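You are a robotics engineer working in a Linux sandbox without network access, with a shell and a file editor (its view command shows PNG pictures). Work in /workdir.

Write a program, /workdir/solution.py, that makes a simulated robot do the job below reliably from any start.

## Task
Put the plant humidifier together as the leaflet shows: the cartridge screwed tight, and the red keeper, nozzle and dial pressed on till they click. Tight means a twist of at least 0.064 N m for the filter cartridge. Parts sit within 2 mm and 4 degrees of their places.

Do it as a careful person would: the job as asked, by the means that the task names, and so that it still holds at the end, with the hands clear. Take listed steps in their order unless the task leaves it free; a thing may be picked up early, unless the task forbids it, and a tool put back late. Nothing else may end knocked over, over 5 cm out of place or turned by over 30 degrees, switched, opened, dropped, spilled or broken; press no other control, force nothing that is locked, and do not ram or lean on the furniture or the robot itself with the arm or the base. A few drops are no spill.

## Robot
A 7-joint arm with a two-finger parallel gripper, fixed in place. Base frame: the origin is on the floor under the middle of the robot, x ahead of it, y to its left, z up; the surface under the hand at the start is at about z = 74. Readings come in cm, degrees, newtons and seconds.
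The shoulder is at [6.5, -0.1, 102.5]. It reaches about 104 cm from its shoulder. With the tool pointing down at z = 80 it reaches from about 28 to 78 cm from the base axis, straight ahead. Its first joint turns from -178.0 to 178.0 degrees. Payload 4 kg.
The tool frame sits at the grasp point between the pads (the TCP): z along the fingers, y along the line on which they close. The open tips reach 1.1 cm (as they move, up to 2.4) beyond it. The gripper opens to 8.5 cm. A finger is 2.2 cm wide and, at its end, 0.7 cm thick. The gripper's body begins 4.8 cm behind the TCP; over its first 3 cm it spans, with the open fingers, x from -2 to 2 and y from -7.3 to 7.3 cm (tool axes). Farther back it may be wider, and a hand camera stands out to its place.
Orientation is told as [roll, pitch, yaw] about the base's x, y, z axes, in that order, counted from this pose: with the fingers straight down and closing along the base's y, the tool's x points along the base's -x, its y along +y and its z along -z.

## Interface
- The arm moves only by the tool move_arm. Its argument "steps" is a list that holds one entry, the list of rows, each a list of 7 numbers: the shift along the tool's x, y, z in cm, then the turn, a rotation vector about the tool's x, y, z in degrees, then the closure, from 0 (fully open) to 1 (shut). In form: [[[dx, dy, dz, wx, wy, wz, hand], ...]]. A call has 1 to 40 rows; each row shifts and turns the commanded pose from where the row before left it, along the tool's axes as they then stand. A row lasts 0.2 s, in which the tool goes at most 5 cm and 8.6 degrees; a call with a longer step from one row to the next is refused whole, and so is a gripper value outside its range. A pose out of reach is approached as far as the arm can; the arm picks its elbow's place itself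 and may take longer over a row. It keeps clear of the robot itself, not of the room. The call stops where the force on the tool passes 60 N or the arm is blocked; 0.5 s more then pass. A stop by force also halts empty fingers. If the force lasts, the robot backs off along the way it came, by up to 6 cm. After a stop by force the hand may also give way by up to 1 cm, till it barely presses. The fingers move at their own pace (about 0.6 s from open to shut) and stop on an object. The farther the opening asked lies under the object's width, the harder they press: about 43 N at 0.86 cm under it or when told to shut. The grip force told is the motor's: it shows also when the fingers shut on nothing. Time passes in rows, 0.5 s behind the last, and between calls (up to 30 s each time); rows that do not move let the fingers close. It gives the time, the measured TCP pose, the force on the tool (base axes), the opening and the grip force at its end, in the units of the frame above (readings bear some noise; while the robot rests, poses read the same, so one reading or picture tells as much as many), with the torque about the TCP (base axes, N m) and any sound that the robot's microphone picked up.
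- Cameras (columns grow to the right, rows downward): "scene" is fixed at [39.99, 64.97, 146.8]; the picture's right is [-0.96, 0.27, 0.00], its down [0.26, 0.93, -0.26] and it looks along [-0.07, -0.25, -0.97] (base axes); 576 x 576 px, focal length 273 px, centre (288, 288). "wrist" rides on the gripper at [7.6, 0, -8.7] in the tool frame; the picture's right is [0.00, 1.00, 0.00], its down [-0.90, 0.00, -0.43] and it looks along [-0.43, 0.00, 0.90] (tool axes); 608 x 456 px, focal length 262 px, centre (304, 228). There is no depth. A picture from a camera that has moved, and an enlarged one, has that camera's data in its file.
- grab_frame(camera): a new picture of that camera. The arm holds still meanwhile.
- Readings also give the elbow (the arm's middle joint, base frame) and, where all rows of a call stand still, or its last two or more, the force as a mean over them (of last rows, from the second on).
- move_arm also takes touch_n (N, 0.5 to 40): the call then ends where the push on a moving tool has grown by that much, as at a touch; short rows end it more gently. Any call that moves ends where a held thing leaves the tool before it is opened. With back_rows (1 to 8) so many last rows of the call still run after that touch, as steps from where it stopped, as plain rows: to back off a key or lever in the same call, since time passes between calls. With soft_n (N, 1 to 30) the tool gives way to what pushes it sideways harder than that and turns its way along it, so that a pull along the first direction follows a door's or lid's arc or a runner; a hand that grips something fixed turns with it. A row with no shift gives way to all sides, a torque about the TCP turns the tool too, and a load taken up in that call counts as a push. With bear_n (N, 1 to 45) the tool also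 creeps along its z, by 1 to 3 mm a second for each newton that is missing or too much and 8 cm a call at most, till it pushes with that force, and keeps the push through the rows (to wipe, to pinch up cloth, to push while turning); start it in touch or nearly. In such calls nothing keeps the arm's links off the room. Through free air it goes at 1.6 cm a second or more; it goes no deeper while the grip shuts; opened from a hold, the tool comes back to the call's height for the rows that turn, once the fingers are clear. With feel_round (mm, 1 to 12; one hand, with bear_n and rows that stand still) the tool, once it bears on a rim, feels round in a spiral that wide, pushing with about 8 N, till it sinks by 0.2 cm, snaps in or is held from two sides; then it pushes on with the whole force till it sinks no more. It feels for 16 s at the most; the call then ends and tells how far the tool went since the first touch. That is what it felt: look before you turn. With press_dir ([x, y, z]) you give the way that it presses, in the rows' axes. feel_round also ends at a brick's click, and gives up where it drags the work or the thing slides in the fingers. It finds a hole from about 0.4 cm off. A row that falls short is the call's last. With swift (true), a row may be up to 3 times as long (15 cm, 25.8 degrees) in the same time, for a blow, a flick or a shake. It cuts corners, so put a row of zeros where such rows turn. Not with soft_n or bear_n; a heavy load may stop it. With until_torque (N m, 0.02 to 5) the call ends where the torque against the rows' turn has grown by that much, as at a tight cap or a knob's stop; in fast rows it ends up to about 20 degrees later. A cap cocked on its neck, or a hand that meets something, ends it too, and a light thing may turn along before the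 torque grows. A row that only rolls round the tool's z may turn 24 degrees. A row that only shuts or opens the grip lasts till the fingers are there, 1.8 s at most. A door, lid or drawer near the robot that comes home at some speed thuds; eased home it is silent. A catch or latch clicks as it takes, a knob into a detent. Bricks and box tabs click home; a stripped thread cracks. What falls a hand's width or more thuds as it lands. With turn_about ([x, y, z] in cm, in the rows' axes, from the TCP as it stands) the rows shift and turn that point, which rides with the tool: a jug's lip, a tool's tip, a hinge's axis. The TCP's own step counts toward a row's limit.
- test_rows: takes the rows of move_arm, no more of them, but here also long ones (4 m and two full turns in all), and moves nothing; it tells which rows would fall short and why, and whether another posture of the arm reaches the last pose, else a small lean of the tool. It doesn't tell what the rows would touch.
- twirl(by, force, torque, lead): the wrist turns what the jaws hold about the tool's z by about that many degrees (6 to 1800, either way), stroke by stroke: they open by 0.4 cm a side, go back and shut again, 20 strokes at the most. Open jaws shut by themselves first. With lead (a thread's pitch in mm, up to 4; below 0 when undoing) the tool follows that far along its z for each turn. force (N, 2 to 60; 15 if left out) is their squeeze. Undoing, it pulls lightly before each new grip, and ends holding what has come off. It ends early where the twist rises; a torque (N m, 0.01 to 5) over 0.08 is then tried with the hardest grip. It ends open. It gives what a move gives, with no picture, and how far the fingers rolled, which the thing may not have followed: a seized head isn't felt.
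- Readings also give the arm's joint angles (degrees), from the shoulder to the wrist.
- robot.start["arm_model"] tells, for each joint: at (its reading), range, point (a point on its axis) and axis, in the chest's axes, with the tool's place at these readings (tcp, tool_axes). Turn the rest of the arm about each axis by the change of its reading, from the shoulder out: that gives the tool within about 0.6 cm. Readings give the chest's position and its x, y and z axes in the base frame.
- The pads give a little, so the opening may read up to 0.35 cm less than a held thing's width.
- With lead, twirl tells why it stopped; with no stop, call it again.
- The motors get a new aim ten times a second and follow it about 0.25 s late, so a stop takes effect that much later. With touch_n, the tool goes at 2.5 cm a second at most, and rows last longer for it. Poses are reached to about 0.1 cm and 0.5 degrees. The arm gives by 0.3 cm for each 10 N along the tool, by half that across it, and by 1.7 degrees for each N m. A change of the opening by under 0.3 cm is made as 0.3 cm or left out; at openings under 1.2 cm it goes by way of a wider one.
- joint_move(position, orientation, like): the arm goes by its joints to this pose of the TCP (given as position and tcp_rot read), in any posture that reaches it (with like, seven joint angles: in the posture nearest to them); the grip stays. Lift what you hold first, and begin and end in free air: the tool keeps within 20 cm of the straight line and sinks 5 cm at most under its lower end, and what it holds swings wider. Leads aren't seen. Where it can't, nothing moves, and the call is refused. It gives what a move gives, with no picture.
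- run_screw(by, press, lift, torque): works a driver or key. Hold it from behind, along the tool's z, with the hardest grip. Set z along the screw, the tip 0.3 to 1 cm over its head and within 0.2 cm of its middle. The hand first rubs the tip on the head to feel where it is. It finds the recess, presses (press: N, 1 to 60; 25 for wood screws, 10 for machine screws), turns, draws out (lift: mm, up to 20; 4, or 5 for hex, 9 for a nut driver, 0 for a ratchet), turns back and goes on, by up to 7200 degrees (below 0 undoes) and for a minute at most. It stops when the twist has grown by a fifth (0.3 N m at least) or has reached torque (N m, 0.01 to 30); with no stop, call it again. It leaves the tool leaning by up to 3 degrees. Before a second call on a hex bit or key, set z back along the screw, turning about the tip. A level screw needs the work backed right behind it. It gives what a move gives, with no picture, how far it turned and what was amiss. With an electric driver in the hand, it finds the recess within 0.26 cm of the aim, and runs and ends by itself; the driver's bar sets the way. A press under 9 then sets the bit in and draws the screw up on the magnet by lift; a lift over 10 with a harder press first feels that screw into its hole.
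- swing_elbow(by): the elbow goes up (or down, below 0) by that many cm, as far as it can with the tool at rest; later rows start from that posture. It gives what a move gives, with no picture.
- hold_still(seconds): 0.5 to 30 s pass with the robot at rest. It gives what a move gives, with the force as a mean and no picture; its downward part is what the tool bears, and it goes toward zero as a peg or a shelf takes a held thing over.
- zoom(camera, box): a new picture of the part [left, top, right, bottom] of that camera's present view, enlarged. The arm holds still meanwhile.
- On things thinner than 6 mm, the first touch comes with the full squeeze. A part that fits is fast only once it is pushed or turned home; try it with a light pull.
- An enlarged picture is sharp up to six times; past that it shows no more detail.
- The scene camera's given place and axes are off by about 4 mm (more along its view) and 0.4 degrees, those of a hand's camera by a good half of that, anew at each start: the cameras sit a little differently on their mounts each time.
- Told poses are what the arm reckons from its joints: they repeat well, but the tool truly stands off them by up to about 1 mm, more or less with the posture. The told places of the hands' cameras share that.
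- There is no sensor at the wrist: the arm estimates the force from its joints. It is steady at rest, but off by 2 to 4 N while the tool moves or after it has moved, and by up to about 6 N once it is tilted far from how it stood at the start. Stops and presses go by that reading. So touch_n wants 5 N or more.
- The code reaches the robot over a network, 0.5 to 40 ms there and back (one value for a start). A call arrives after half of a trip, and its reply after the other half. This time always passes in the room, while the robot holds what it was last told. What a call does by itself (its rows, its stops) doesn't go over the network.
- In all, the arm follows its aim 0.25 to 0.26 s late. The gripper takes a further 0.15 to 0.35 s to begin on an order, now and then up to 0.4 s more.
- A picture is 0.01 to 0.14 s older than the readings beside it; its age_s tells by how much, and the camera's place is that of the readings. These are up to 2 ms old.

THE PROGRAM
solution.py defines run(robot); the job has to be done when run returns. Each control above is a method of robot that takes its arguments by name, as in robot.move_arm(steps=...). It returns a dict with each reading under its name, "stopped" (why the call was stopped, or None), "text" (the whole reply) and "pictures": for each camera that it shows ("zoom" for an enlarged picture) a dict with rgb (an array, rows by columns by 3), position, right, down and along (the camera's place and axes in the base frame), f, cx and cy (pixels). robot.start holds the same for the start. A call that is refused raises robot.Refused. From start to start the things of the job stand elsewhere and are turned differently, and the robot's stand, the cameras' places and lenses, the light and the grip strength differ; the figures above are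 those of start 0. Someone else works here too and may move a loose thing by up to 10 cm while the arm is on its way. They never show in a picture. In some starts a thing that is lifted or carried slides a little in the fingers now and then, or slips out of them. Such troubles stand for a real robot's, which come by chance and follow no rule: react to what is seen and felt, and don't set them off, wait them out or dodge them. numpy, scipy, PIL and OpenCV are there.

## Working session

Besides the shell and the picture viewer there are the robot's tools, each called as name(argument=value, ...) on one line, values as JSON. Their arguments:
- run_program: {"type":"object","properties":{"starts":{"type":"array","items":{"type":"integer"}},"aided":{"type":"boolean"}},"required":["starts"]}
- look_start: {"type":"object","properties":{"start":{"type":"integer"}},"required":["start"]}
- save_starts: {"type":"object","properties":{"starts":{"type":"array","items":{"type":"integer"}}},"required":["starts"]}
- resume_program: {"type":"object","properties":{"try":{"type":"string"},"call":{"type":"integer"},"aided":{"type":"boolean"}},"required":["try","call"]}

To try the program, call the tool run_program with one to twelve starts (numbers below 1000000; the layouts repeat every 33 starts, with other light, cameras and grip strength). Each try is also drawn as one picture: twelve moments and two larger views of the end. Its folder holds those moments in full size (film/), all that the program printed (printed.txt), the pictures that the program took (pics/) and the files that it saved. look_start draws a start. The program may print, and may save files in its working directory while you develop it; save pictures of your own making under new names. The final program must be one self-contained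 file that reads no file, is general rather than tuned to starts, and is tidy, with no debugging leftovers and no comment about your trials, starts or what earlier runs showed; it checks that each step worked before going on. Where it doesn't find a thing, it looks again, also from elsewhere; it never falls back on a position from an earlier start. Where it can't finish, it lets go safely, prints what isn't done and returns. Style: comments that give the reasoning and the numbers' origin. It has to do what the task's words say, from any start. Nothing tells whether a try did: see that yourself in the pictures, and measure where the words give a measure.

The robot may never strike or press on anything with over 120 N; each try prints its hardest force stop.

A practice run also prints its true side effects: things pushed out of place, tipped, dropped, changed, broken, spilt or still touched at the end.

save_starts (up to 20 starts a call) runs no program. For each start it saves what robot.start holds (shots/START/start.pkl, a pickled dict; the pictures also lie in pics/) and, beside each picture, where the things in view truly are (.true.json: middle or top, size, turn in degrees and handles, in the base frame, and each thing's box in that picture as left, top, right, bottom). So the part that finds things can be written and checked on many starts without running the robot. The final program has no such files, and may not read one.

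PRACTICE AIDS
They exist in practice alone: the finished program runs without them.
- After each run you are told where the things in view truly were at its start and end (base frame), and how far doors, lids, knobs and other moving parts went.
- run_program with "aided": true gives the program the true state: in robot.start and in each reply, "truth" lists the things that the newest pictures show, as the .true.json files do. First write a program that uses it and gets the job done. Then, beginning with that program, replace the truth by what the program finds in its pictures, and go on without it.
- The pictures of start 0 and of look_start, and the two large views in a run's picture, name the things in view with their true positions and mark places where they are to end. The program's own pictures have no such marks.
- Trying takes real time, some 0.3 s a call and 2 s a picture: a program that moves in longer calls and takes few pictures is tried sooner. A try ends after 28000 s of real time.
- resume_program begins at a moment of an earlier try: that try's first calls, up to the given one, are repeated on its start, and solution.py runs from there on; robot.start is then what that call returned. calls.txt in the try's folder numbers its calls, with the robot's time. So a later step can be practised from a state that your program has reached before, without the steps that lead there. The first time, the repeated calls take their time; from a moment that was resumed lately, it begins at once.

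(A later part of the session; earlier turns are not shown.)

```bash
cd /workdir && ls && wc -l src/* && cat src/00_header.py src/10_geometry.py src/20_parts.py
```

```text
__pycache__
dev
pics
runs
shots
solution.py
src
start0
t1.py
v
    9 src/00_header.py
  228 src/10_geometry.py
  203 src/20_parts.py
  212 src/30_vision.py
  161 src/40_finding.py
  127 src/50_arm.py
  332 src/60_bench.py
  223 src/70_scout.py
  287 src/80_fitter.py
 1782 total
"""Puts the plant humidifier together in the leaflet's order.

The parts are found by their colours in the wrist camera's pictures and then measured by
fitting their known outlines to enlarged pictures. The job goes in rounds: look over the
bench, plan the next move for the first part that is not done, make it, and check it. So
a part that was moved, or that slid or slipped out of the fingers, is simply met again
in the next round.
"""

import re
from collections import namedtuple
from contextlib import contextmanager, suppress
from functools import cached_property, lru_cache
from itertools import product

import cv2
import numpy as np
from scipy import ndimage
from scipy.spatial.transform import Rotation

# --------------------------------------------------------------------------
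# Poses and the arm's reach. Lengths are in cm, angles in degrees. A pose is
# (point, matrix whose columns are the axes), in the base frame.
# --------------------------------------------------------------------------

X, Y, Z = np.eye(3)
ROT_ZERO = np.diag([-1.0, 1.0, -1.0])    # the tool's axes where tcp_rot reads 0
SHOULDER = np.array([6.0, 0.0, 102.5])   # this and the lengths: from arm_model
UPPER_ARM, FOREARM, WRIST_TO_TCP = 42.1, 31.4, 31.0
STRETCH = 72.0                           # 1.5 short of straight, where the arm is singular


class Trouble(Exception):
    """Something did not work; the text says what."""


def norm(v):
    return np.linalg.norm(v, axis=-1)


def unit(v):
    return v / np.maximum(norm(v), 1e-9)[..., None]


def wrap(angle):
    return (angle + 180.0) % 360.0 - 180.0


def azimuth(v):
    return np.degrees(np.arctan2(v[1], v[0]))


def level(angle):
    """The horizontal unit vector with that azimuth."""
    return np.array([np.cos(np.radians(angle)), np.sin(np.radians(angle)), 0.0])


def turn(vector):
    """The rotation matrix of a rotation vector in degrees."""
    return cv2.Rodrigues(np.radians(np.asarray(vector, float)))[0]


def turn_between(start, end):
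    """The rotation vector that takes start to end, in start's own axes."""
    return Rotation.from_matrix(start.T @ end).as_rotvec(degrees=True)


def compose(outer, inner):
    return outer[0] + outer[1] @ inner[0], outer[1] @ inner[1]


def relative(outer, pose):
    """The pose in the frame of outer."""
    return (pose[0] - outer[0]) @ outer[1], outer[1].T @ pose[1]


def raised(pose, height):
    return pose[0] + height * Z, pose[1]


def angle_between(a, b):
    return np.degrees(np.arccos(np.clip(unit(a) @ unit(b), -1.0, 1.0)))


def axes_along(axis):
    """Some right-handed axes whose z is the given one."""
    x = unit(np.cross(Y if abs(axis[1]) < 0.9 else X, axis))
    return np.column_stack([x, np.cross(axis, x), axis])


def upright_or_flat(axes):
    """The axes, turned so that their z is exactly vertical or level."""
    z = axes[:, 2]
    rest = np.sign(z[2]) * Z if abs(z[2]) > 0.7 else unit(z * [1, 1, 0])
    return turn(unit(np.cross(z, rest)) * angle_between(z, rest)) @ axes


def hand_axes(heading, tilt):
    """Tool axes with a level closing line and the camera's side towards heading.

    With a positive tilt the fingers point that way too and the camera rises.
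    """
    return turn(Z * heading) @ np.diag([1.0, -1.0, -1.0]) @ turn(Y * tilt)


def heading_and_tilt(axes):
    heading = azimuth(axes[:, 1]) + 90.0
    return heading, np.degrees(np.arctan2(axes[:, 2] @ level(heading), -axes[2, 2]))


def outward(point):
    """The azimuth of a point as seen from the shoulder."""
    return azimuth(point - SHOULDER)


def posture(point, axes, slack=0.0):
    """Joint angles for a pose with the elbow on top, or None if it is out of reach.

    The wrist is kept bent one way: through straight it would flip, and wind its joints up.
    Goals keep a margin to all limits, and the ways to them may use a share of it as slack.
    """
    to_wrist = point - WRIST_TO_TCP * axes[:, 2] - SHOULDER
    span = norm(to_wrist)
    # Nearer than 27 the elbow meets its 145 degree limit; over the base, joint 1 spins.
    if not 28.0 - slack < span < STRETCH + 0.5 * slack or norm(to_wrist[:2]) < 17.0 - 2 * slack:
        return None
    bend = 180.0 - np.degrees(np.arccos(
        (UPPER_ARM ** 2 + FOREARM ** 2 - span ** 2) / (2 * UPPER_ARM * FOREARM)))
    lean = angle_between(to_wrist, Z) - np.degrees(np.arccos(
        (UPPER_ARM ** 2 + span ** 2 - FOREARM ** 2) / (2 * UPPER_ARM * span)))
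    swing = azimuth(to_wrist)
    wrist = (turn(Z * swing) @ turn(Y * (lean + bend))).T @ axes
    roll, pitch = azimuth(wrist[:, 2]), angle_between(wrist[:, 2], Z)
    spin = wrap(azimuth(((turn(Z * roll) @ turn(Y * pitch)).T @ wrist)[:, 0]) + 180.0)
    # The limits are 175, 117 and 175.
    if max(abs(roll) - 125.0, 20.0 - pitch, pitch - 108.0, abs(spin) - 150.0) > 7.0 * slack:
        return None
    return np.array([swing, lean, 0.0, bend, -roll, pitch, -spin])


def pose_of(joints):
    """The pose that has that posture."""
    swing, lean, _, bend, roll, pitch, spin = joints
    upper = turn(Z * swing) @ turn(Y * lean)
    fore = upper @ turn(Y * bend)
    axes = fore @ turn(-Z * roll) @ turn(Y * pitch) @ turn(Z * (180.0 - spin))
    return SHOULDER + (UPPER_ARM * upper + FOREARM * fore + WRIST_TO_TCP * axes)[:, 2], axes


def strain(joints):
    """A cost from 0 to about 1 for postures near a limit or a singularity."""
    _, _, _, bend, roll, pitch, spin = np.abs(joints)
    return (max(0.0, abs(bend - 85.0) - 40.0) / 50.0 + max(0.0, abs(pitch - 65.0) - 30.0) / 50.0
            + max(0.0, roll - 45.0) / 150.0 + (spin / 200.0) ** 2)


def poses_along(start, end, step, step_angle):
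    """Poses on the straight way after start up to end, no more than the given steps apart."""
    shift, twist = end[0] - start[0], turn_between(start[1], end[1])
    count = max(1, int(np.ceil(max(norm(shift) / step, norm(twist) / step_angle))))
    return [(start[0] + share * shift, start[1] @ turn(share * twist))
            for share in np.linspace(0.0, 1.0, count + 1)[1:]]


def swing_along(start, end, step, step_angle):
    """The same on the way on which all joints turn evenly, and so stay within their limits."""
    joints = posture(*start, 1.0), posture(*end, 1.0)
    probe = [pose_of(between) for between in np.linspace(*joints, 5)]
    count = max(len(poses_along(a, b, step / 4, step_angle / 4)) for a, b in zip(probe, probe[1:]))
    return [pose_of(between) for between in np.linspace(*joints, count + 1)[1:]]


def within_reach(pose):
    """The pose, shifted towards or from the shoulder as far as the arm needs; None if that fails."""
    away = level(outward(pose[0]))
    for shift in sorted(np.arange(-30.0, 20.0, 0.5), key=abs):
        if posture(pose[0] + shift * away, pose[1], 1.0) is not None:
            return pose[0] + shift * away, pose[1]
    return None


# --------------------------------------------------------------------------
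# The hand's shape, as balls (x, y, z, radius) in the tool frame. The figures
# are from the robot's description and from pictures of the hand.
# --------------------------------------------------------------------------

WIDEST = 8.5
CAMERA_AT = np.array([7.58, 0.0, -8.85])
CAMERA_PITCH = 25.5                      # so with this tilt the camera looks straight down
CAMERA_AXES = np.column_stack([Y, turn(-Y * CAMERA_PITCH) @ -X, turn(-Y * CAMERA_PITCH) @ Z])


def tip_reach(opening):
    """How far the tips stand beyond the TCP: they swing on links 5.7 long."""
    return 1.1 + 0.95 * (np.sqrt(5.68 ** 2 - (opening / 2 - 0.54) ** 2) - 4.3)


@lru_cache(maxsize=None)
def hand_balls(opening):
    inner, tip = opening / 2, tip_reach(opening)
    knuckle = (5.6 + 0.08 * opening, -6.5 - 0.29 * opening)
    bars = []    # (x, from (y, z), to (y, z), radius, number of balls)
    for x in (-0.77, -0.26, 0.26, 0.77):
        bars.append((x, (inner + 0.33, tip - 0.33), (inner + 0.33, tip - 3.6), 0.35, 6))
    for x in (-1, 1):
        bars += [(0.4 * x, (inner + 0.9, tip - 1.1), (inner + 0.9, tip - 4.0), 0.45, 4),
                 (1.35 * x, (inner + 0.7, tip - 4.6), (1.3, -8.0), 0.65, 5),
                 (0.8 * x, (inner + 2.5, tip - 5.1), knuckle, 0.8, 6)]
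    bars += [(0.0, (inner + 1.3, tip - 4.7), (inner + 2.0, tip - 5.0), 0.75, 2)]
    bars += [(0.0, (0.8, -6.4), (2.8, -8.3), 1.75, 3),         # palm
             (-4.4, (1.1, -9.0), (1.1, -11.4), 1.3, 3),        # box opposite the camera
             (6.3, (1.2, -15.6), (3.2, -15.6), 2.1, 2)]        # housing behind the camera
    half = np.array([[x, y, z, radius] for x, a, b, radius, count in bars
                     for y, z in np.linspace(a, b, count)])
    middle = [[8.1, 0, -9.9, 2.2], [5.0, 0, -12.0, 1.0], [0, 0, -13.0, 4.0]]    # camera, coupling
    middle += [[0, 0, z, 4.8] for z in (-17.0, -21.0, -26.0, -31.0)]            # wrist
    return np.vstack([half, half * [1, -1, 1, 1], middle])


def placed(balls, pose):
    return np.column_stack([pose[0] + balls[:, :3] @ pose[1].T, balls[:, 3]])


# --------------------------------------------------------------------------
# Obstacles: each gives the distance from points to it, below 0 inside.
# --------------------------------------------------------------------------

def block(middle, half_sizes):
    def distance(points):
        excess = np.abs(points - middle) - half_sizes
        return norm(np.maximum(excess, 0.0)) + np.minimum(excess.max(axis=-1), 0.0)
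    return distance


def clearance(balls, obstacles):
    return min((float(np.min(distance(balls[:, :3]) - balls[:, 3])) for distance in obstacles),
               default=np.inf)


# --------------------------------------------------------------------------
# The kit. Every part is turned about its own z, with z = 0 at its foot. The
# outlines (radius, height) were measured in pictures of the parts.
# --------------------------------------------------------------------------

def circle(radius, z, count):
    return np.array([radius * level(a) + z * Z for a in np.linspace(0, 360, int(count), False)])


class Solid:
    """A solid of revolution; marks are further circles that show on its surface."""

    CELL = 0.02

    def __init__(self, outline, marks=(), at=(0.0, 0.0, 0.0)):
        self.outline, self.at = np.array(outline, float), np.array(at, float)
        self.circles = [c for c in (*outline, *marks) if c[0] > 0]
        self.radius, self.height = self.outline.max(axis=0)
        self.corner = np.array([-self.radius, self.outline[:, 1].min()]) - 1.0
        size = (np.array([self.radius, self.height]) + 1.0 - self.corner) / self.CELL
        filled = np.zeros(size[::-1].astype(int) + 1, np.uint8)
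        for side in (1, -1):
            corners = np.rint((self.outline * [side, 1] - self.corner) / self.CELL)
            cv2.fillPoly(filled, [corners.astype(np.int32)], 1)
        self.field = self.CELL * (ndimage.distance_transform_edt(1 - filled)
                                  - ndimage.distance_transform_edt(filled))

    def distance(self, points):
        points = points - self.at
        cell = (np.stack([norm(points[..., :2]), points[..., 2]], -1) - self.corner) / self.CELL
        known = np.clip(cell, 0, np.array(self.field.shape[::-1]) - 1)
        index = np.rint(known).astype(int)
        return self.field[index[..., 1], index[..., 0]] + self.CELL * norm(cell - known)

    def filling(self, count):
        """Points in the material, from its outer half."""
        spread = np.random.default_rng(0).uniform([-1, -1, 0], 1, (100 * count, 3))
        points = spread * [self.radius, self.radius, self.height]
        points = points[self.distance(self.at + points) < -0.12]
        radii = norm(points[:, :2])
        return self.at + points[radii > max(np.median(radii), radii.max() - 0.6)][:count]

    def edges(self, eye):
        """Points and tangents of the circles, and of the flanks as seen from the eye."""
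        points = [p for r, z in self.circles for p in circle(r, z, 16 + 22 * np.sqrt(r) + 8 * r)]
        tangents = list(unit(np.cross(Z, points)))
        eye = eye - self.at
        for (r0, z0), (r1, z1) in zip(self.outline, self.outline[1:]):
            if z1 - z0 < 0.4:
                continue
            grazing = (r0 + (r1 - r0) / (z1 - z0) * (eye[2] - z0)) / max(norm(eye[:2]), 1e-6)
            if abs(grazing) >= 1:
                continue
            for side in (-1, 1):
                ray = level(azimuth(eye) + side * np.degrees(np.arccos(grazing)))
                ends = np.array([r0 * ray + z0 * Z, r1 * ray + z1 * Z])
                count = int(4 + 5 * (z1 - z0))
                points += list(np.linspace(*ends, count + 2)[1:-1])
                tangents += [unit(ends[1] - ends[0])] * count
        return np.array(points) + self.at, np.array(tangents)


class Part:
    """A part's shape and what is known of it."""

    def __init__(self, name, colour, solids, waist, tips_at, boxes=()):
        self.name, self.colour, self.solids, self.boxes = name, colour, solids, boxes
        self.waist, self.tips_at = waist, tips_at    # gripped at this width, down to this height
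        self.radius, self.height = solids[0].radius, solids[0].height
        self.core = solids[0].filling(80)
        self.halo = np.vstack([circle(self.radius + 0.7, share * self.height, 20)
                               for share in (0.0, 0.3, 0.7, 1.0)])
        self.balls = self.lining()
        self.pose = None         # None while it is lost or in the hand
        self.last_seen = None    # where to begin looking for it then
        self.tumbled = False     # it may lie any way up
        self.host, self.seated, self.done = None, False, False
        self.rise = 0.0          # its foot's height over the table in the end

    def goes_on(self, host, place, depth, entered, fastening, drop=0.0):
        self.host, self.place, self.rise = host, place, host.rise + place[2]
        self.depth, self.entered, self.fastening, self.drop = depth, entered, fastening, drop

    def lining(self):
        """Balls that line the part's outside, in its own frame."""
        balls = []
        for solid in self.solids:
            size = min(0.5, solid.radius)
            low = solid.outline[:, 1].min()
            for z in np.linspace(low + size, solid.height - size, 2 + int(solid.height / 2.5)):
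                ring = solid.at + circle(solid.radius - size, z, 4 + 4 * solid.radius)
                balls += [[*point, size] for point in ring]
        for middle, half_sizes in self.boxes:
            balls += [[*(middle + (half_sizes - 0.5) * signs), 0.5]
                      for signs in product((-1, 0, 1), repeat=3)]
        return np.array(balls)

    def obstacle(self, pose=None):
        foot, axes = pose or self.pose
        pieces = [solid.distance for solid in self.solids] + [block(*box) for box in self.boxes]
        return lambda points: np.min([piece((points - foot) @ axes) for piece in pieces], axis=0)

    def edges(self, pose, eye):
        """Edge points and tangents in the part's own frame."""
        found = [solid.edges((eye - pose[0]) @ pose[1]) for solid in self.solids]
        return np.vstack([f[0] for f in found]), np.vstack([f[1] for f in found])

    def point(self, local):
        return self.pose[0] + self.pose[1] @ np.asarray(local, float)

    def centred(self, middle, axes):
        """The pose with those axes that has the part's middle there."""
        return middle - axes[:, 2] * self.height / 2, axes

    def lose(self, where):
        self.pose, self.last_seen, self.seated, self.tumbled = None, where, False, True

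    @property
    def seat(self):
        return self.host.point(self.place)

    @property
    def mouth(self):
        return self.seat + self.depth * Z

    @property
    def bottom(self):
        """The point of the surface under its middle."""
        return self.middle - Z * (self.radius if self.lying else self.height / 2)

    @property
    def middle(self):
        return self.point(Z * self.height / 2)

    @property
    def axis(self):
        return self.pose[1][:, 2]

    @property
    def lying(self):
        return abs(self.axis[2]) < 0.5


# Places in the base's frame, whose x points at the control box.
FLOOR, LEDGE, BOX_TOP = 3.4, 4.4, 2.7
POST = np.array([0.0, -3.2, 0.0])
STUD = np.array([0.0, 3.2, 0.0])
SPINDLE = np.array([8.9, 0.0, 0.0])
CONTROL_BOX = np.array([[8.2, 0.0, BOX_TOP / 2], [2.6, 2.4, BOX_TOP / 2]])    # middle, half sizes


def make_kit():
    """The parts by name, in the leaflet's order."""
    base = Part("base", "white", [
        Solid([(0, 0), (6, 0), (6, 5.17), (5.92, 5.29), (5.72, 5.29), (5.54, 5.07), (5.54, LEDGE),
               (5, LEDGE), (5, FLOOR), (1.1, FLOOR), (1.1, 4.19), (0.94, 4.37), (0, 4.37)],
              marks=[(0.7, 4.38)]),
        Solid([(0, FLOOR), (0.3, FLOOR), (0.3, 5.2), (0.24, 5.2), (0.24, 5.9), (0.13, 6), (0, 6)],
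              at=POST),
        Solid([(0, FLOOR), (0.41, FLOOR), (0.41, 4.19), (0.31, 4.36), (0, 4.36)], at=STUD),
        Solid([(0, BOX_TOP), (0.3, BOX_TOP), (0.3, 3.6), (0.2, 3.7), (0, 3.7)],
              marks=[(1.5, BOX_TOP), (1.64, BOX_TOP)], at=SPINDLE)], 2.2, 3.65, [CONTROL_BOX])
    ring = Part("float ring", "yellow", [Solid(
        [(0.5, 0), (1.1, 0), (1.1, 1.4), (0.5, 1.4), (0.38, 1.28), (0.38, 0.12)])], 2.2, 0.4)
    keeper = Part("keeper", "red", [Solid(
        [(0.35, 0), (0.7, 0), (0.7, 1.3), (0.6, 1.4), (0, 1.4), (0, 0.9), (0.25, 0.9),
         (0.25, 0.1)])], 1.4, 0.35)
    cartridge = Part("cartridge", "teal", [Solid(
        [(0.57, 0), (1.25, 0), (1.25, 1.35), (1.29, 1.35), (1.29, 3.08), (1.17, 3.2), (0, 3.2),
         (0, 1.1), (0.42, 1.1), (0.42, 0.15)])], 2.6, 2.15)
    tank = Part("tank", "blue", [Solid(
        [(1.45, 2.6), (5.1, 2.6), (5.1, 0), (5.5, 0), (5.5, 10), (5.22, 10), (5.09, 9.85),
         (5.09, 3), (1.77, 3), (1.77, 10), (1.57, 10), (1.45, 9.85)])], 3.55, 7.8)
    pipe = Part("pipe", "grey", [Solid(
        [(0.97, 0), (1.38, 0), (1.38, 14.1), (1.25, 14.1), (1.25, 14.88), (1.14, 15),
         (0.97, 15)])], 2.76, 11.8)
    lid = Part("lid", "white", [Solid(
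        [(1.48, 0.7), (4.8, 0.7), (4.8, 0), (5.05, 0), (5.05, 0.7), (5.5, 0.7), (5.5, 1.1),
         (2.1, 1.1), (2.1, 2.8), (1.48, 2.8)])], 4.2, 1.4)
    nozzle = Part("nozzle", "black", [Solid(
        [(1.4, 0), (1.7, 0), (1.7, 2), (1.15, 2.7), (0, 2.7), (0, 1), (1.27, 1),
         (1.27, 0.12)])], 3.4, 0.4)
    dial = Part("dial", "orange", [Solid(
        [(0.42, 0), (1.26, 0), (1.26, 1.68), (1.14, 1.8), (0, 1.8), (0, 1.1), (0.31, 1.1),
         (0.31, 0.1)])], 2.6, 0.4)

    # What each part goes on, where its foot ends up in that part's frame, how far above
    # that it first meets it, under what height it has surely gone in, and how it is
    # fastened. The fingers have no room between the base's boss and ledge, so the ring
    # slides down the last bit of its post by itself.
    ring.goes_on(base, POST + FLOOR * Z, 2.6, 1.3, "laid", drop=0.8)
    keeper.goes_on(base, POST + 5.2 * Z, 0.8, 0.5, "pressed")
    cartridge.goes_on(base, STUD + FLOOR * Z, 1.0, 0.65, "screwed")
    tank.goes_on(base, LEDGE * Z, 0.9, 0.3, "laid")
    pipe.goes_on(tank, (FLOOR - LEDGE) * Z, 11.0, 0.4, "laid")
    lid.goes_on(pipe, 10.3 * Z, 4.0, 0.3, "laid")
    nozzle.goes_on(pipe, 14.1 * Z, 0.9, 0.75, "pressed")
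    dial.goes_on(base, SPINDLE + 2.85 * Z, 0.85, 0.55, "pressed")
    cartridge.tumbled = True    # the leaflet's other parts stand; this one comes on its side
    return {part.name: part
            for part in (base, ring, keeper, cartridge, tank, pipe, lid, nozzle, dial)}
```

```bash
cd /workdir && cat src/70_scout.py
```

```text
# --------------------------------------------------------------------------
# Finding and measuring the parts
# --------------------------------------------------------------------------

SURE = 0.45     # the support that tells a part from others of its colour
STILL = 0.3     # less will do where it is known to be that part


def station(direction, radius):
    """A pose from which the camera, 40 over the table, sees it to 45 cm on either side."""
    axes = hand_axes(direction, 35.0)
    return SHOULDER * [1, 1, 0] + radius * level(direction) + 114.0 * Z - axes @ CAMERA_AT, axes


class Scout:
    """Moves the hand about the bench and keeps track of the parts."""

    def __init__(self, robot):
        self.arm, self.bench = Arm(robot), Bench()
        self.kit, self.base = self.bench.kit, self.bench.base
        self.held = self.grip = self.tone = None
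        self.calibrated = False
        scene = robot.start["pictures"]["scene"]    # the search begins where this camera aims
        eye, along = np.array(scene["position"]), np.array(scene["along"])
        for part in self.kit.values():
            part.last_seen = eye + along * (self.bench.top - eye[2]) / along[2]

    def balls(self):
        """The hand and what it holds, in the tool frame."""
        hand = hand_balls(self.arm.width)
        return np.vstack([hand, placed(self.held.balls, self.grip)]) if self.held else hand

    def screens(self, part):
        """What may hide a part from the camera."""
        held = [self.held] if self.held not in (None, part) else []
        return self.bench.parts(part) + [p.obstacle(compose(self.arm.pose, self.grip)) for p in held]

    def check_hold(self):
        """The jaws are told to close well beyond the part, and get there if it is gone."""
        part = self.held
        if part and self.arm.width < self.arm.asked + 0.2:
            self.held = None
            part.lose(self.arm.pose[0])
            raise Trouble(f"the {part.name} slipped out of the fingers")

    def glance(self):
        """Make sure that no loose part in view has been moved, for the plans count on their places."""
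        view = self.arm.snap()
        keep(view, 'glance')  #DEV
        for part in self.kit.values():
            if part.pose and not part.seated:
                bare = showing(view, part, part.pose, self.tone, self.screens(part))[1]
                if bare > 0.2: say('  glance', part.name, bare)  #DEV
                if bare > 0.2 and not self.remeasure(part, 0.6):
                    raise Trouble(f"the {part.name} has been moved")

    def go(self, goal):
        """Take the hand to a pose: quickly up and across, and down after a glance, feeling its way."""
        arm = self.arm
        up, across, down = self.bench.route(arm.pose, goal, self.balls(), 2.0 if self.held else 3.5)
        stopped = arm.follow([*up, *across])
        self.check_hold()
        say('  across', len(across), np.array(arm.reply['joint angles']).round(), 'off', (arm.reply['joint angles'] - posture(*across[-1], 2)).round()) if np.abs(arm.reply['joint angles'] - posture(*across[-1], 2)).max() > 12 else 0  #DEV
        arm.raise_elbow()
        if not stopped and arm.pose[0][2] > goal[0][2] + 5.0:
            self.glance()
        if not stopped and norm(across[-1][0] - goal[0]) > 0.1:
            stopped = arm.follow(down, touch_n=BUMP)
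            self.check_hold()
        if stopped or norm(arm.pose[0] - goal[0]) > 1.0:
            say('  go', stopped, arm.pose[0] - goal[0], arm.reply['joint angles'])  #DEV
            raise Trouble("the hand met something on its way")

    def measure(self, part, guess, span, needed, around=None, anyhow=False):
        """The part's pose near a guess, from a close-up of it or of the points around.

        With anyhow, every way in which it may rest is tried. Gives None if the picture
        does not show that part there.
        """
        view = self.arm.close_up(placed(part.balls, guess) if around is None else around, span + 0.8)
        with self.bench.supposing():
            self.bench.place(part, guess)
            screens, bottom, lying = self.screens(part), part.bottom, part.lying
        # Until the camera's place is known, everything may seem 0.5 higher or lower.
        shifts = [X, Y] if self.calibrated else [X, Y, 0.5 * Z]
        turns = [5 * Z] if lying or anyhow or part is self.base else []
        guesses = [guess]
        if anyhow and part is not self.base:
            guesses = [part.centred(bottom + height * Z, axes) for axes, height in attitudes(part, 10)]
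        fits = [Fit(view, part, pose, shifts, turns, span, screens) for pose in guesses]
        fits[0].evidence += 0.1 * abs(fits[0].evidence)    # upright, unless the picture says no
        fit = likeliest(fits)
        pose = raised(fit.pose, guesses[fits.index(fit)][0][2] - fit.pose[0][2])
        own, bare = showing(view, part, pose, self.tone, screens)
        log_fit('measure', view, part, guess, fit, (own, bare), needed, span=span, anyhow=anyhow, calibrated=self.calibrated)  #DEV
        return pose if fit.support > needed and bare <= 0.5 * own + 0.05 else None

    def remeasure(self, part, span, needed=STILL, anyhow=False):
        """Measure a part where it should be, and count it as lost if it is not there."""
        pose = self.measure(part, part.pose, span, needed, anyhow=anyhow)
        if pose is None:
            part.lose(part.middle)
        self.bench.place(part, pose)
        return pose is not None

    def guesses(self, view, part):
        """Poses at which the view shows something like the part."""
        if part is self.base:    # under the tank or the lid, it is found by them
            shown = next(p for p in (self.kit["lid"], self.kit["tank"], part) if p.seated or p is part)
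            feet = [foot - shown.rise * Z for foot, _ in
                    sightings(view, shown, self.tone, self.bench.top + shown.rise)]
            return [(foot, box_heading(view, foot, self.tone)) for foot in feet]
        found = []
        for surface in self.bench.surfaces() if part.tumbled else [self.bench.top]:
            found += sightings(view, part, self.tone, surface)
        return [pose for pose in found if self.bench.rests(part, pose)]

    def review(self, view, checked):
        """Check on the loose parts that a view shows, and look in it for the lost ones."""
        loose = [part for part in self.kit.values() if not part.seated]
        for part in loose:
            if part.pose is not None and part not in checked:
                others = [p.obstacle() for p in loose if p is not part and p.pose is not None]
                in_sight = view.shows(placed(part.balls, part.pose)[:, :3], others).mean() > 0.8
                if in_sight or showing(view, part, part.pose, self.tone, others)[1] > 0.2:
                    self.remeasure(part, 1.0, SURE if in_sight else STILL)
                    checked.add(part)
        for part in loose:
            for guess in self.guesses(view, part) if part.pose is None else []:
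                self.bench.place(part, self.measure(part, guess, 1.6, SURE, anyhow=part.tumbled))
                if part.pose is not None:
                    checked.add(part)
                    break

    def survey(self, wanted):
        """Look over the bench, from more places as long as a part is missing."""
        direction = np.mean([outward(p.middle if p.pose else p.last_seen) for p in (wanted, self.base)])
        views, checked = [], set()
        for radius, aside in product((52.0, 40.0, 64.0), (0.0, 22.0, -22.0, 44.0, -44.0)):
            self.go(station(direction + aside, radius))
            view = self.arm.snap()
            self.tone = table_tone(view, self.tone)
            keep(view, 'survey', tone=self.tone)  #DEV
            if self.tone is None:
                continue
            views.append((view, self.tone))
            self.review(view, checked)
            missing = [part for part in self.kit.values() if part.pose is None]
            if not missing and (self.bench.ground or len(views) >= 3):
                break
            for part in missing if len(views) >= 5 else []:
                part.tumbled = True
        if self.base.pose is None or wanted.pose is None:
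            raise Trouble(f"the {(wanted if self.base.pose else self.base).name} is nowhere to be seen")
        if not self.bench.ground:
            self.bench.ground = Ground(views, [p for p in self.kit.values() if p.pose], self.bench.top)

    def examine(self, part):
        """See how a part lies: only a look at one of its ends tells which is which."""
        side = part.axis if part.lying else level(outward(part.middle) + 90.0)
        for way, slant in product((side, -side), (35.0, 20.0)):
            pose = self.bench.viewpoint(part.middle, 14.0 + part.height, way, slant)
            if pose:
                self.go(pose)
                break
        if not self.remeasure(part, 1.0, SURE, anyhow=True):
            raise Trouble(f"the {part.name} is not where it seemed to be")
        part.tumbled = False

    def calibrate(self):
        """Find how the camera sits on the hand, from where it sees the base from four places."""
        centre = self.base.point(LEDGE * Z)
        left = level(outward(centre) + 90.0)
        # The unknowns, each by the size to be expected: the base's place, and the camera's
        # shift (which is mostly along its view) and turn.
        sizes = np.array([5.0, 5.0, 0.15, 0.2, 0.2, 0.5, 0.25, 0.25, 0.25])
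        slopes, seen = [], []
        for place in ((32.0,), (17.0,), (20.0, left, 20.0, 90.0), (20.0, -left, 20.0, -90.0)):
            pose = self.bench.viewpoint(centre, *place)
            if pose is None:
                continue
            self.go(pose)
            view = self.arm.close_up(placed(self.base.balls, self.base.pose), 1.7)
            ray, axes = unit(centre - view.eye), view.camera[1]
            fit = likeliest(Fit(view, self.base, (self.base.pose[0] + depth * ray, self.base.pose[1]),
                                np.eye(3), [3 * Z], 0.8, self.screens(self.base))
                            for depth in (-0.6, -0.3, 0.0, 0.3, 0.6))
            log_fit('cal', view, self.base, self.base.pose, fit, None, SURE)  #DEV
            if fit.support < SURE:
                self.base.lose(centre)
                raise Trouble("the base is not where it was")
            at = fit.pose[0] + LEDGE * Z
            slopes.append(np.hstack([np.eye(3), -axes, -np.cross(np.radians(axes.T), at - view.eye).T]))
            seen.append(at - centre)
        if len(seen) < 2:
            raise Trouble("the camera cannot get a good look at the base")
        slopes, seen = np.vstack(slopes) * sizes / 0.06, np.concatenate(seen) / 0.06    # a fit's error
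        amounts = np.linalg.solve(slopes.T @ slopes + np.eye(9), slopes.T @ seen)
        say('mount', amounts * sizes, 'resid', np.abs(slopes @ amounts - seen).max() * .06)  #DEV
        if np.abs(slopes @ amounts - seen).max() > 5.0:
            raise Trouble("the views of the base do not agree")
        shift, camera_shift, camera_turn = np.split(amounts * sizes, 3)
        self.arm.mount = compose(self.arm.mount, (camera_shift, turn(camera_turn)))
        self.bench.top += shift[2]
        for part in self.kit.values():
            part.pose = part.pose and raised(part.pose, shift[2])
        self.base.pose = self.base.pose[0] + shift * [1, 1, 0], fit.pose[1]
        self.calibrated = True

    def measure_grip(self):
        """See how the part sits in the fingers; it can only shift and turn between the pads."""
        part, hand = self.held, self.arm.pose
        guess, across = compose(hand, self.grip), hand[1][:, 1]
        view = self.arm.close_up(placed(part.balls, guess), 1.4)
        ray = unit(guess[0] + guess[1][:, 2] * part.tips_at - view.eye)
        fit = Fit(view, part, guess, [0.2 * np.cross(across, ray), 0.1 * across, 0.15 * ray],
                  [2 * across], 0.6, self.screens(part))
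        log_fit('grip', view, part, guess, fit, None, STILL, hand)  #DEV
        if fit.support < STILL:
            raise Trouble(f"the {part.name} does not sit in the fingers as it should")
        self.grip = relative(hand, fit.pose)
```

```bash
cd /workdir && cat src/80_fitter.py
```

```text
# --------------------------------------------------------------------------
# Putting the parts together
# --------------------------------------------------------------------------

TIGHT = 0.078      # N m; the task's 0.064 and a fifth
PATIENCE = 8       # rounds with trouble that one part may take


class Fitter(Scout):
    def __init__(self, robot):
        super().__init__(robot)
        self.home = None    # the berth from which the held part was taken
        self.base_placed = False

    def height(self):
        """How far the held part's foot is above its seat."""
        return compose(self.arm.pose, self.grip)[0][2] - self.held.seat[2]

    def grasp(self, part, grasp):
        """Come down on a part, steering by a last look at it, and close the jaws."""
        arm, grip = self.arm, relative(grasp.hand, part.pose)
        arm.jaws(grasp.opening)
        self.go(raised(grasp.hand, HOVER))
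        planned = part.pose
        self.glance()
        if not self.remeasure(part, 1.0):
            raise Trouble(f"the {part.name} is no longer where it was")
        goal = compose(part.pose, relative(planned, grasp.hand))
        arm.trim(raised(goal, HOVER - 0.3), 0.15)
        if arm.shift(goal[0] - arm.pose[0], 0.4, touch_n=BUMP):
            arm.shift(HOVER * Z)
            raise Trouble(f"the fingers met something on the way to the {part.name}")
        arm.trim(goal, 0.08)
        arm.jaws(part.waist - 1.0)    # 0.86 under its width gives the full squeeze
        say('  took', part.name, arm.width, arm.reply['grip_force'], 'miss', arm.pose[0] - goal[0])  #DEV
        if not -0.45 < arm.width - part.waist < 0.25:    # the pads give by up to 0.35
            arm.jaws(grasp.opening)
            arm.shift(HOVER * Z)
            part.lose(part.middle)
            raise Trouble(f"what the fingers closed on is not as wide as the {part.name}")
        heading, tilt = heading_and_tilt(goal[1])
        self.home = Berth(part.bottom, heading, round((tilt - upright_tilt(grip)) / 90))
        self.held, self.grip = part, relative(arm.pose, part.pose)
        self.grip[0][1] = 0.0    # the pads centre it
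        self.bench.place(part, None)

    def let_go(self, pose):
        """Take the load off, open the jaws and rise."""
        part, arm = self.held, self.arm
        if arm.load > 1.5:
            arm.bear(0.0)
        arm.jaws(part.waist + ROOM)
        self.held = None
        self.bench.place(part, pose)
        arm.shift(HOVER * Z)

    def set_down(self, berth):
        part, arm = self.held, self.arm
        self.go(raised(berthed(part, self.grip, berth)[0], 2.0))
        with suppress(Trouble):    # the touch will tell the height in any case
            self.measure_grip()
        goal, drop = berthed(part, self.grip, berth)
        arm.trim(raised(goal, 1.0), 0.2)
        arm.tare()
        arm.shift(goal[0] - arm.pose[0] - (0.0 if drop else 0.3) * Z, 0.2, touch_n=TOUCH - 1)
        self.check_hold()
        say('  set down', part.name, arm.pose[0] - goal[0], 'drop', drop, 'load', arm.load)  #DEV
        foot, axes = compose(goal, self.grip)
        self.let_go((foot - drop * Z, upright_or_flat(axes)))

    def peek(self, heading):
        """Hold the part just so far off its seat that the camera sees both, and measure them."""
        part, arm = self.held, self.arm
        rim = part.mouth + circle(1.0, 0.1, 8)
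        hover = holding(self.grip, part.mouth + 1.2 * Z, heading)
        obstacles = [self.bench.table, *self.bench.things()]
        options = sorted(product(range(0, 13, 2), range(-180, 180, 45), (0, 2, 4, 7)),
                         key=lambda o: o[0] + abs(o[1]) / 200 + 1.3 * o[2])
        for back, aside, up in options:
            pose = hover[0] - back * level(heading + aside) + up * Z, hover[1]
            if posture(*pose) is None or clearance(placed(self.balls(), pose), obstacles) < 0.7:
                continue
            view, held = arm.view(arm.lens, pose), part.obstacle(compose(pose, self.grip))
            if not (view.behind_hand(rim).any() or hidden(rim, view.eye, [held], -0.1).any()):
                break
        else:
            raise Trouble(f"the camera cannot see past the {part.name}")
        say('  peek', back, aside, up)  #DEV
        self.go(pose)
        self.measure_grip()
        around = part.mouth + circle(5.1 if part is self.kit["tank"] else 1.8, 0.0, 8)
        pose = self.measure(part.host, part.host.pose, 0.6, STILL, around)
        if pose is None:
            raise Trouble(f"the {part.host.name} is no longer where it was")
        self.bench.place(part.host, pose)

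    def lower(self, heading):
        """Let the held part down on its seat; tells whether it went in.

        Where it is checked, a firmer push lets the chamfers do their work. If that does
        not help, the hand steers back onto the axis, and at last it feels round.
        """
        part, arm = self.held, self.arm

        def entered():
            return arm.clicked or self.height() < part.entered

        stuck = 0
        while stuck < 2:
            before = self.height()
            stopped = arm.shift(-Z * (before - (part.drop or -0.3)), 0.2, touch_n=TOUCH)
            self.check_hold()
            say('  down', compose(arm.pose, self.grip)[0] - part.seat, arm.force - arm.unloaded, bool(stopped))  #DEV
            if stopped:
                self.push((10.0, 14.0), entered)
            if not stopped or entered():
                return True
            arm.bear(0.0)
            stuck = 0 if self.height() < before - 0.3 else stuck + 1
            if stuck == 0:
                on_axis = holding(self.grip, part.seat + (self.height() + 0.15) * Z, heading)
                arm.trim(on_axis, 0.05, self.grip[0])
            elif stuck == 1:
                arm.follow([arm.pose] * 2, bear_n=10, feel_round=3, press_dir=list(-arm.pose[1][2]))
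                say('  felt', compose(arm.pose, self.grip)[0] - part.seat, arm.force - arm.unloaded)  #DEV
                arm.bear(0.0)
        return False

    def push(self, loads, too_far):
        """Press down in steps until there is a click, or the hand has sunk too far."""
        for load in loads:
            if self.arm.clicked or too_far():
                break
            self.arm.bear(load)
            say('  press', load, self.arm.pose[0][2] - self.bench.top, self.held and self.height(), self.arm.force - self.arm.unloaded, self.arm.clicked)  #DEV

    def insert(self):
        """Bring the held part onto its seat, as far as it goes without force."""
        part, arm = self.held, self.arm
        for attempt in range(3):
            heading = self.bench.seating(part, self.grip)[1]
            if heading is None:
                raise Trouble(f"the {part.name} cannot be put on as it is held")
            self.peek(heading)
            self.go(holding(self.grip, part.mouth + 1.2 * Z, heading))
            self.measure_grip()
            arm.trim(holding(self.grip, part.mouth + 0.8 * Z, heading), 0.1, self.grip[0])
            arm.trim(holding(self.grip, part.mouth + 0.4 * Z, heading), 0.05, self.grip[0])
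            say('  above', compose(arm.pose, self.grip)[0] - part.mouth)  #DEV
            arm.tare()
            arm.clicked = False
            if self.lower(heading):
                return
            say('  caught', self.height())  #DEV
            arm.shift(Z * (part.depth + 1.2 - self.height()), 0.4)
            self.check_hold()
        raise Trouble(f"the {part.name} does not go on")

    def screw(self):
        """Turn the held cartridge until the twist says that it is tight."""
        part, arm = self.held, self.arm
        stopped = None
        for _ in range(6):    # it takes about three turns
            stopped = stopped or arm.call("twirl", by=360, force=20, torque=TIGHT, lead=1.5)
        # A short, harder stroke makes sure; from 0.1 N m on it only turns the base along.
        if stopped:
            arm.call("twirl", by=30, force=30, torque=0.11, lead=1.5)
        arm.asked = arm.width    # twirl ends open
        arm.tare()
        self.let_go((part.seat, np.eye(3)))
        arm.unwind()
        return "twist" in (stopped or "")

    def thumb(self, part):
        """Press a part home with the shut fingertips, which push harder than the pads can hold."""
        arm, top = self.arm, part.point(part.height * Z)
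        options = []
        for tilt, heading in product(TILTS[np.abs(TILTS) <= 45], outward(top) + HEADINGS):
            axes = hand_axes(heading, tilt)
            pose = top - axes @ [-PAD * np.sign(tilt), 0.0, tip_reach(0.0)], axes
            options.append((self.bench.rate(raised(pose, 0.6), 0.0) + abs(tilt) / 50, pose))
        if not cheapest(options):
            raise Trouble(f"the fingertips cannot get at the {part.name}")
        goal, planned = cheapest(options)[1], part.pose[0]
        arm.jaws(0.0)
        self.go(raised(goal, HOVER))
        pose = self.measure(part, part.pose, 0.6, STILL)
        if pose is None:
            raise Trouble(f"the {part.name} is no longer where it was")
        goal = goal[0] + pose[0] - planned, goal[1]
        arm.trim(raised(goal, 0.6), 0.1)
        arm.tare()
        arm.clicked = False
        arm.shift(-1.2 * Z, 0.2, touch_n=TOUCH)
        # Push fits take 45 N at the most.
        self.push(np.arange(10.0, 53.0, 7.0), lambda: arm.pose[0][2] < goal[0][2] - 1.3)
        arm.bear(0.0)
        arm.shift(HOVER * Z)
        return arm.clicked

    def fasten(self):
        """Fasten the held part on its seat and let it go; tells whether it is fast."""
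        part, arm = self.held, self.arm
        part.seated = True
        if part.fastening == "screwed":
            return self.screw()
        if part.fastening == "pressed":    # beyond about 28 N it slides in the pads
            self.push(np.arange(max(10.0, arm.load + 4.0), 30.0, 4.5), lambda: self.height() < -0.2)
        self.let_go((part.seat, np.eye(3)))
        return arm.clicked or part.fastening == "laid"

    def check_seat(self, part):
        """See that a part that was let go is on its seat, and how high."""
        view = self.arm.close_up(placed(part.balls, part.pose), 1.5)
        screens = self.screens(part)
        fit = likeliest(Fit(view, part, raised((part.seat, np.eye(3)), height),
                            [0.3 * Z, 0.04 * X, 0.04 * Y], (), 0.0, screens) for height in (0.0, 0.35, 0.7))
        log_fit('seat', view, part, part.pose, fit, showing(view, part, fit.pose, self.tone, screens), STILL)  #DEV
        if fit.support < STILL:
            part.lose(part.seat)
            raise Trouble(f"the {part.name} did not stay on its seat")
        return fit.pose[0][2] - part.seat[2]

    def advance(self, part):
        """One round: look, and make the next move towards a part's being done."""
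        if self.held:
            self.set_down(self.home)
        self.survey(part)
        if not self.calibrated:
            self.calibrate()
            self.survey(part)
        move = None if self.base_placed else self.bench.base_move(1.3)
        self.base_placed = move is None
        if part.seated:
            fast = self.thumb(part)
        else:
            if part.tumbled and not move:
                self.examine(part)
            move = move or self.bench.next_move(part)
            say('move', move.part.name, move.cost, 'tilt', heading_and_tilt(move.grasp.hand[1])[1], move.berth)  #DEV
            self.grasp(move.part, move.grasp)
            if move.berth:
                self.set_down(move.berth)
                self.base_placed |= move.part is self.base
                return
            self.insert()
            fast = self.fasten()
        if part.fastening == "screwed":    # the base may have turned along
            self.survey(part)
        self.check_seat(part)
        part.done = fast
        say('DONE' if fast else 'NOT FAST', part.name, self.arm.reply['t'])  #DEV

    def assemble(self):
        self.arm.unwind()
        for part in list(self.kit.values())[1:]:
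            troubles = 0
            for _ in range(2 * PATIENCE):
                try:
                    self.advance(part)
                except Trouble as trouble:
                    print(f"At the {part.name}: {trouble}.")
                    say('TROUBLE', trouble)  #DEV
                    troubles += 1
                if part.done or troubles >= PATIENCE:
                    break
            if not part.done:
                return

    def withdraw(self):
        """Put down what is still in the hand, and take the hand clear of the work."""
        with suppress(Trouble):
            if self.held:
                self.set_down(self.home)
            self.go(station(outward(self.arm.pose[0]), 40.0))


def run(robot):
    fitter = Fitter(robot)
    note_truth(robot.start)  #DEV
    fitter.assemble()
    fitter.withdraw()
    final_truth(fitter)  #DEV
    undone = [part.name for part in list(fitter.kit.values())[1:] if not part.done]
    print(f"Not done: {', '.join(undone)}." if undone else "The humidifier is put together.")
```

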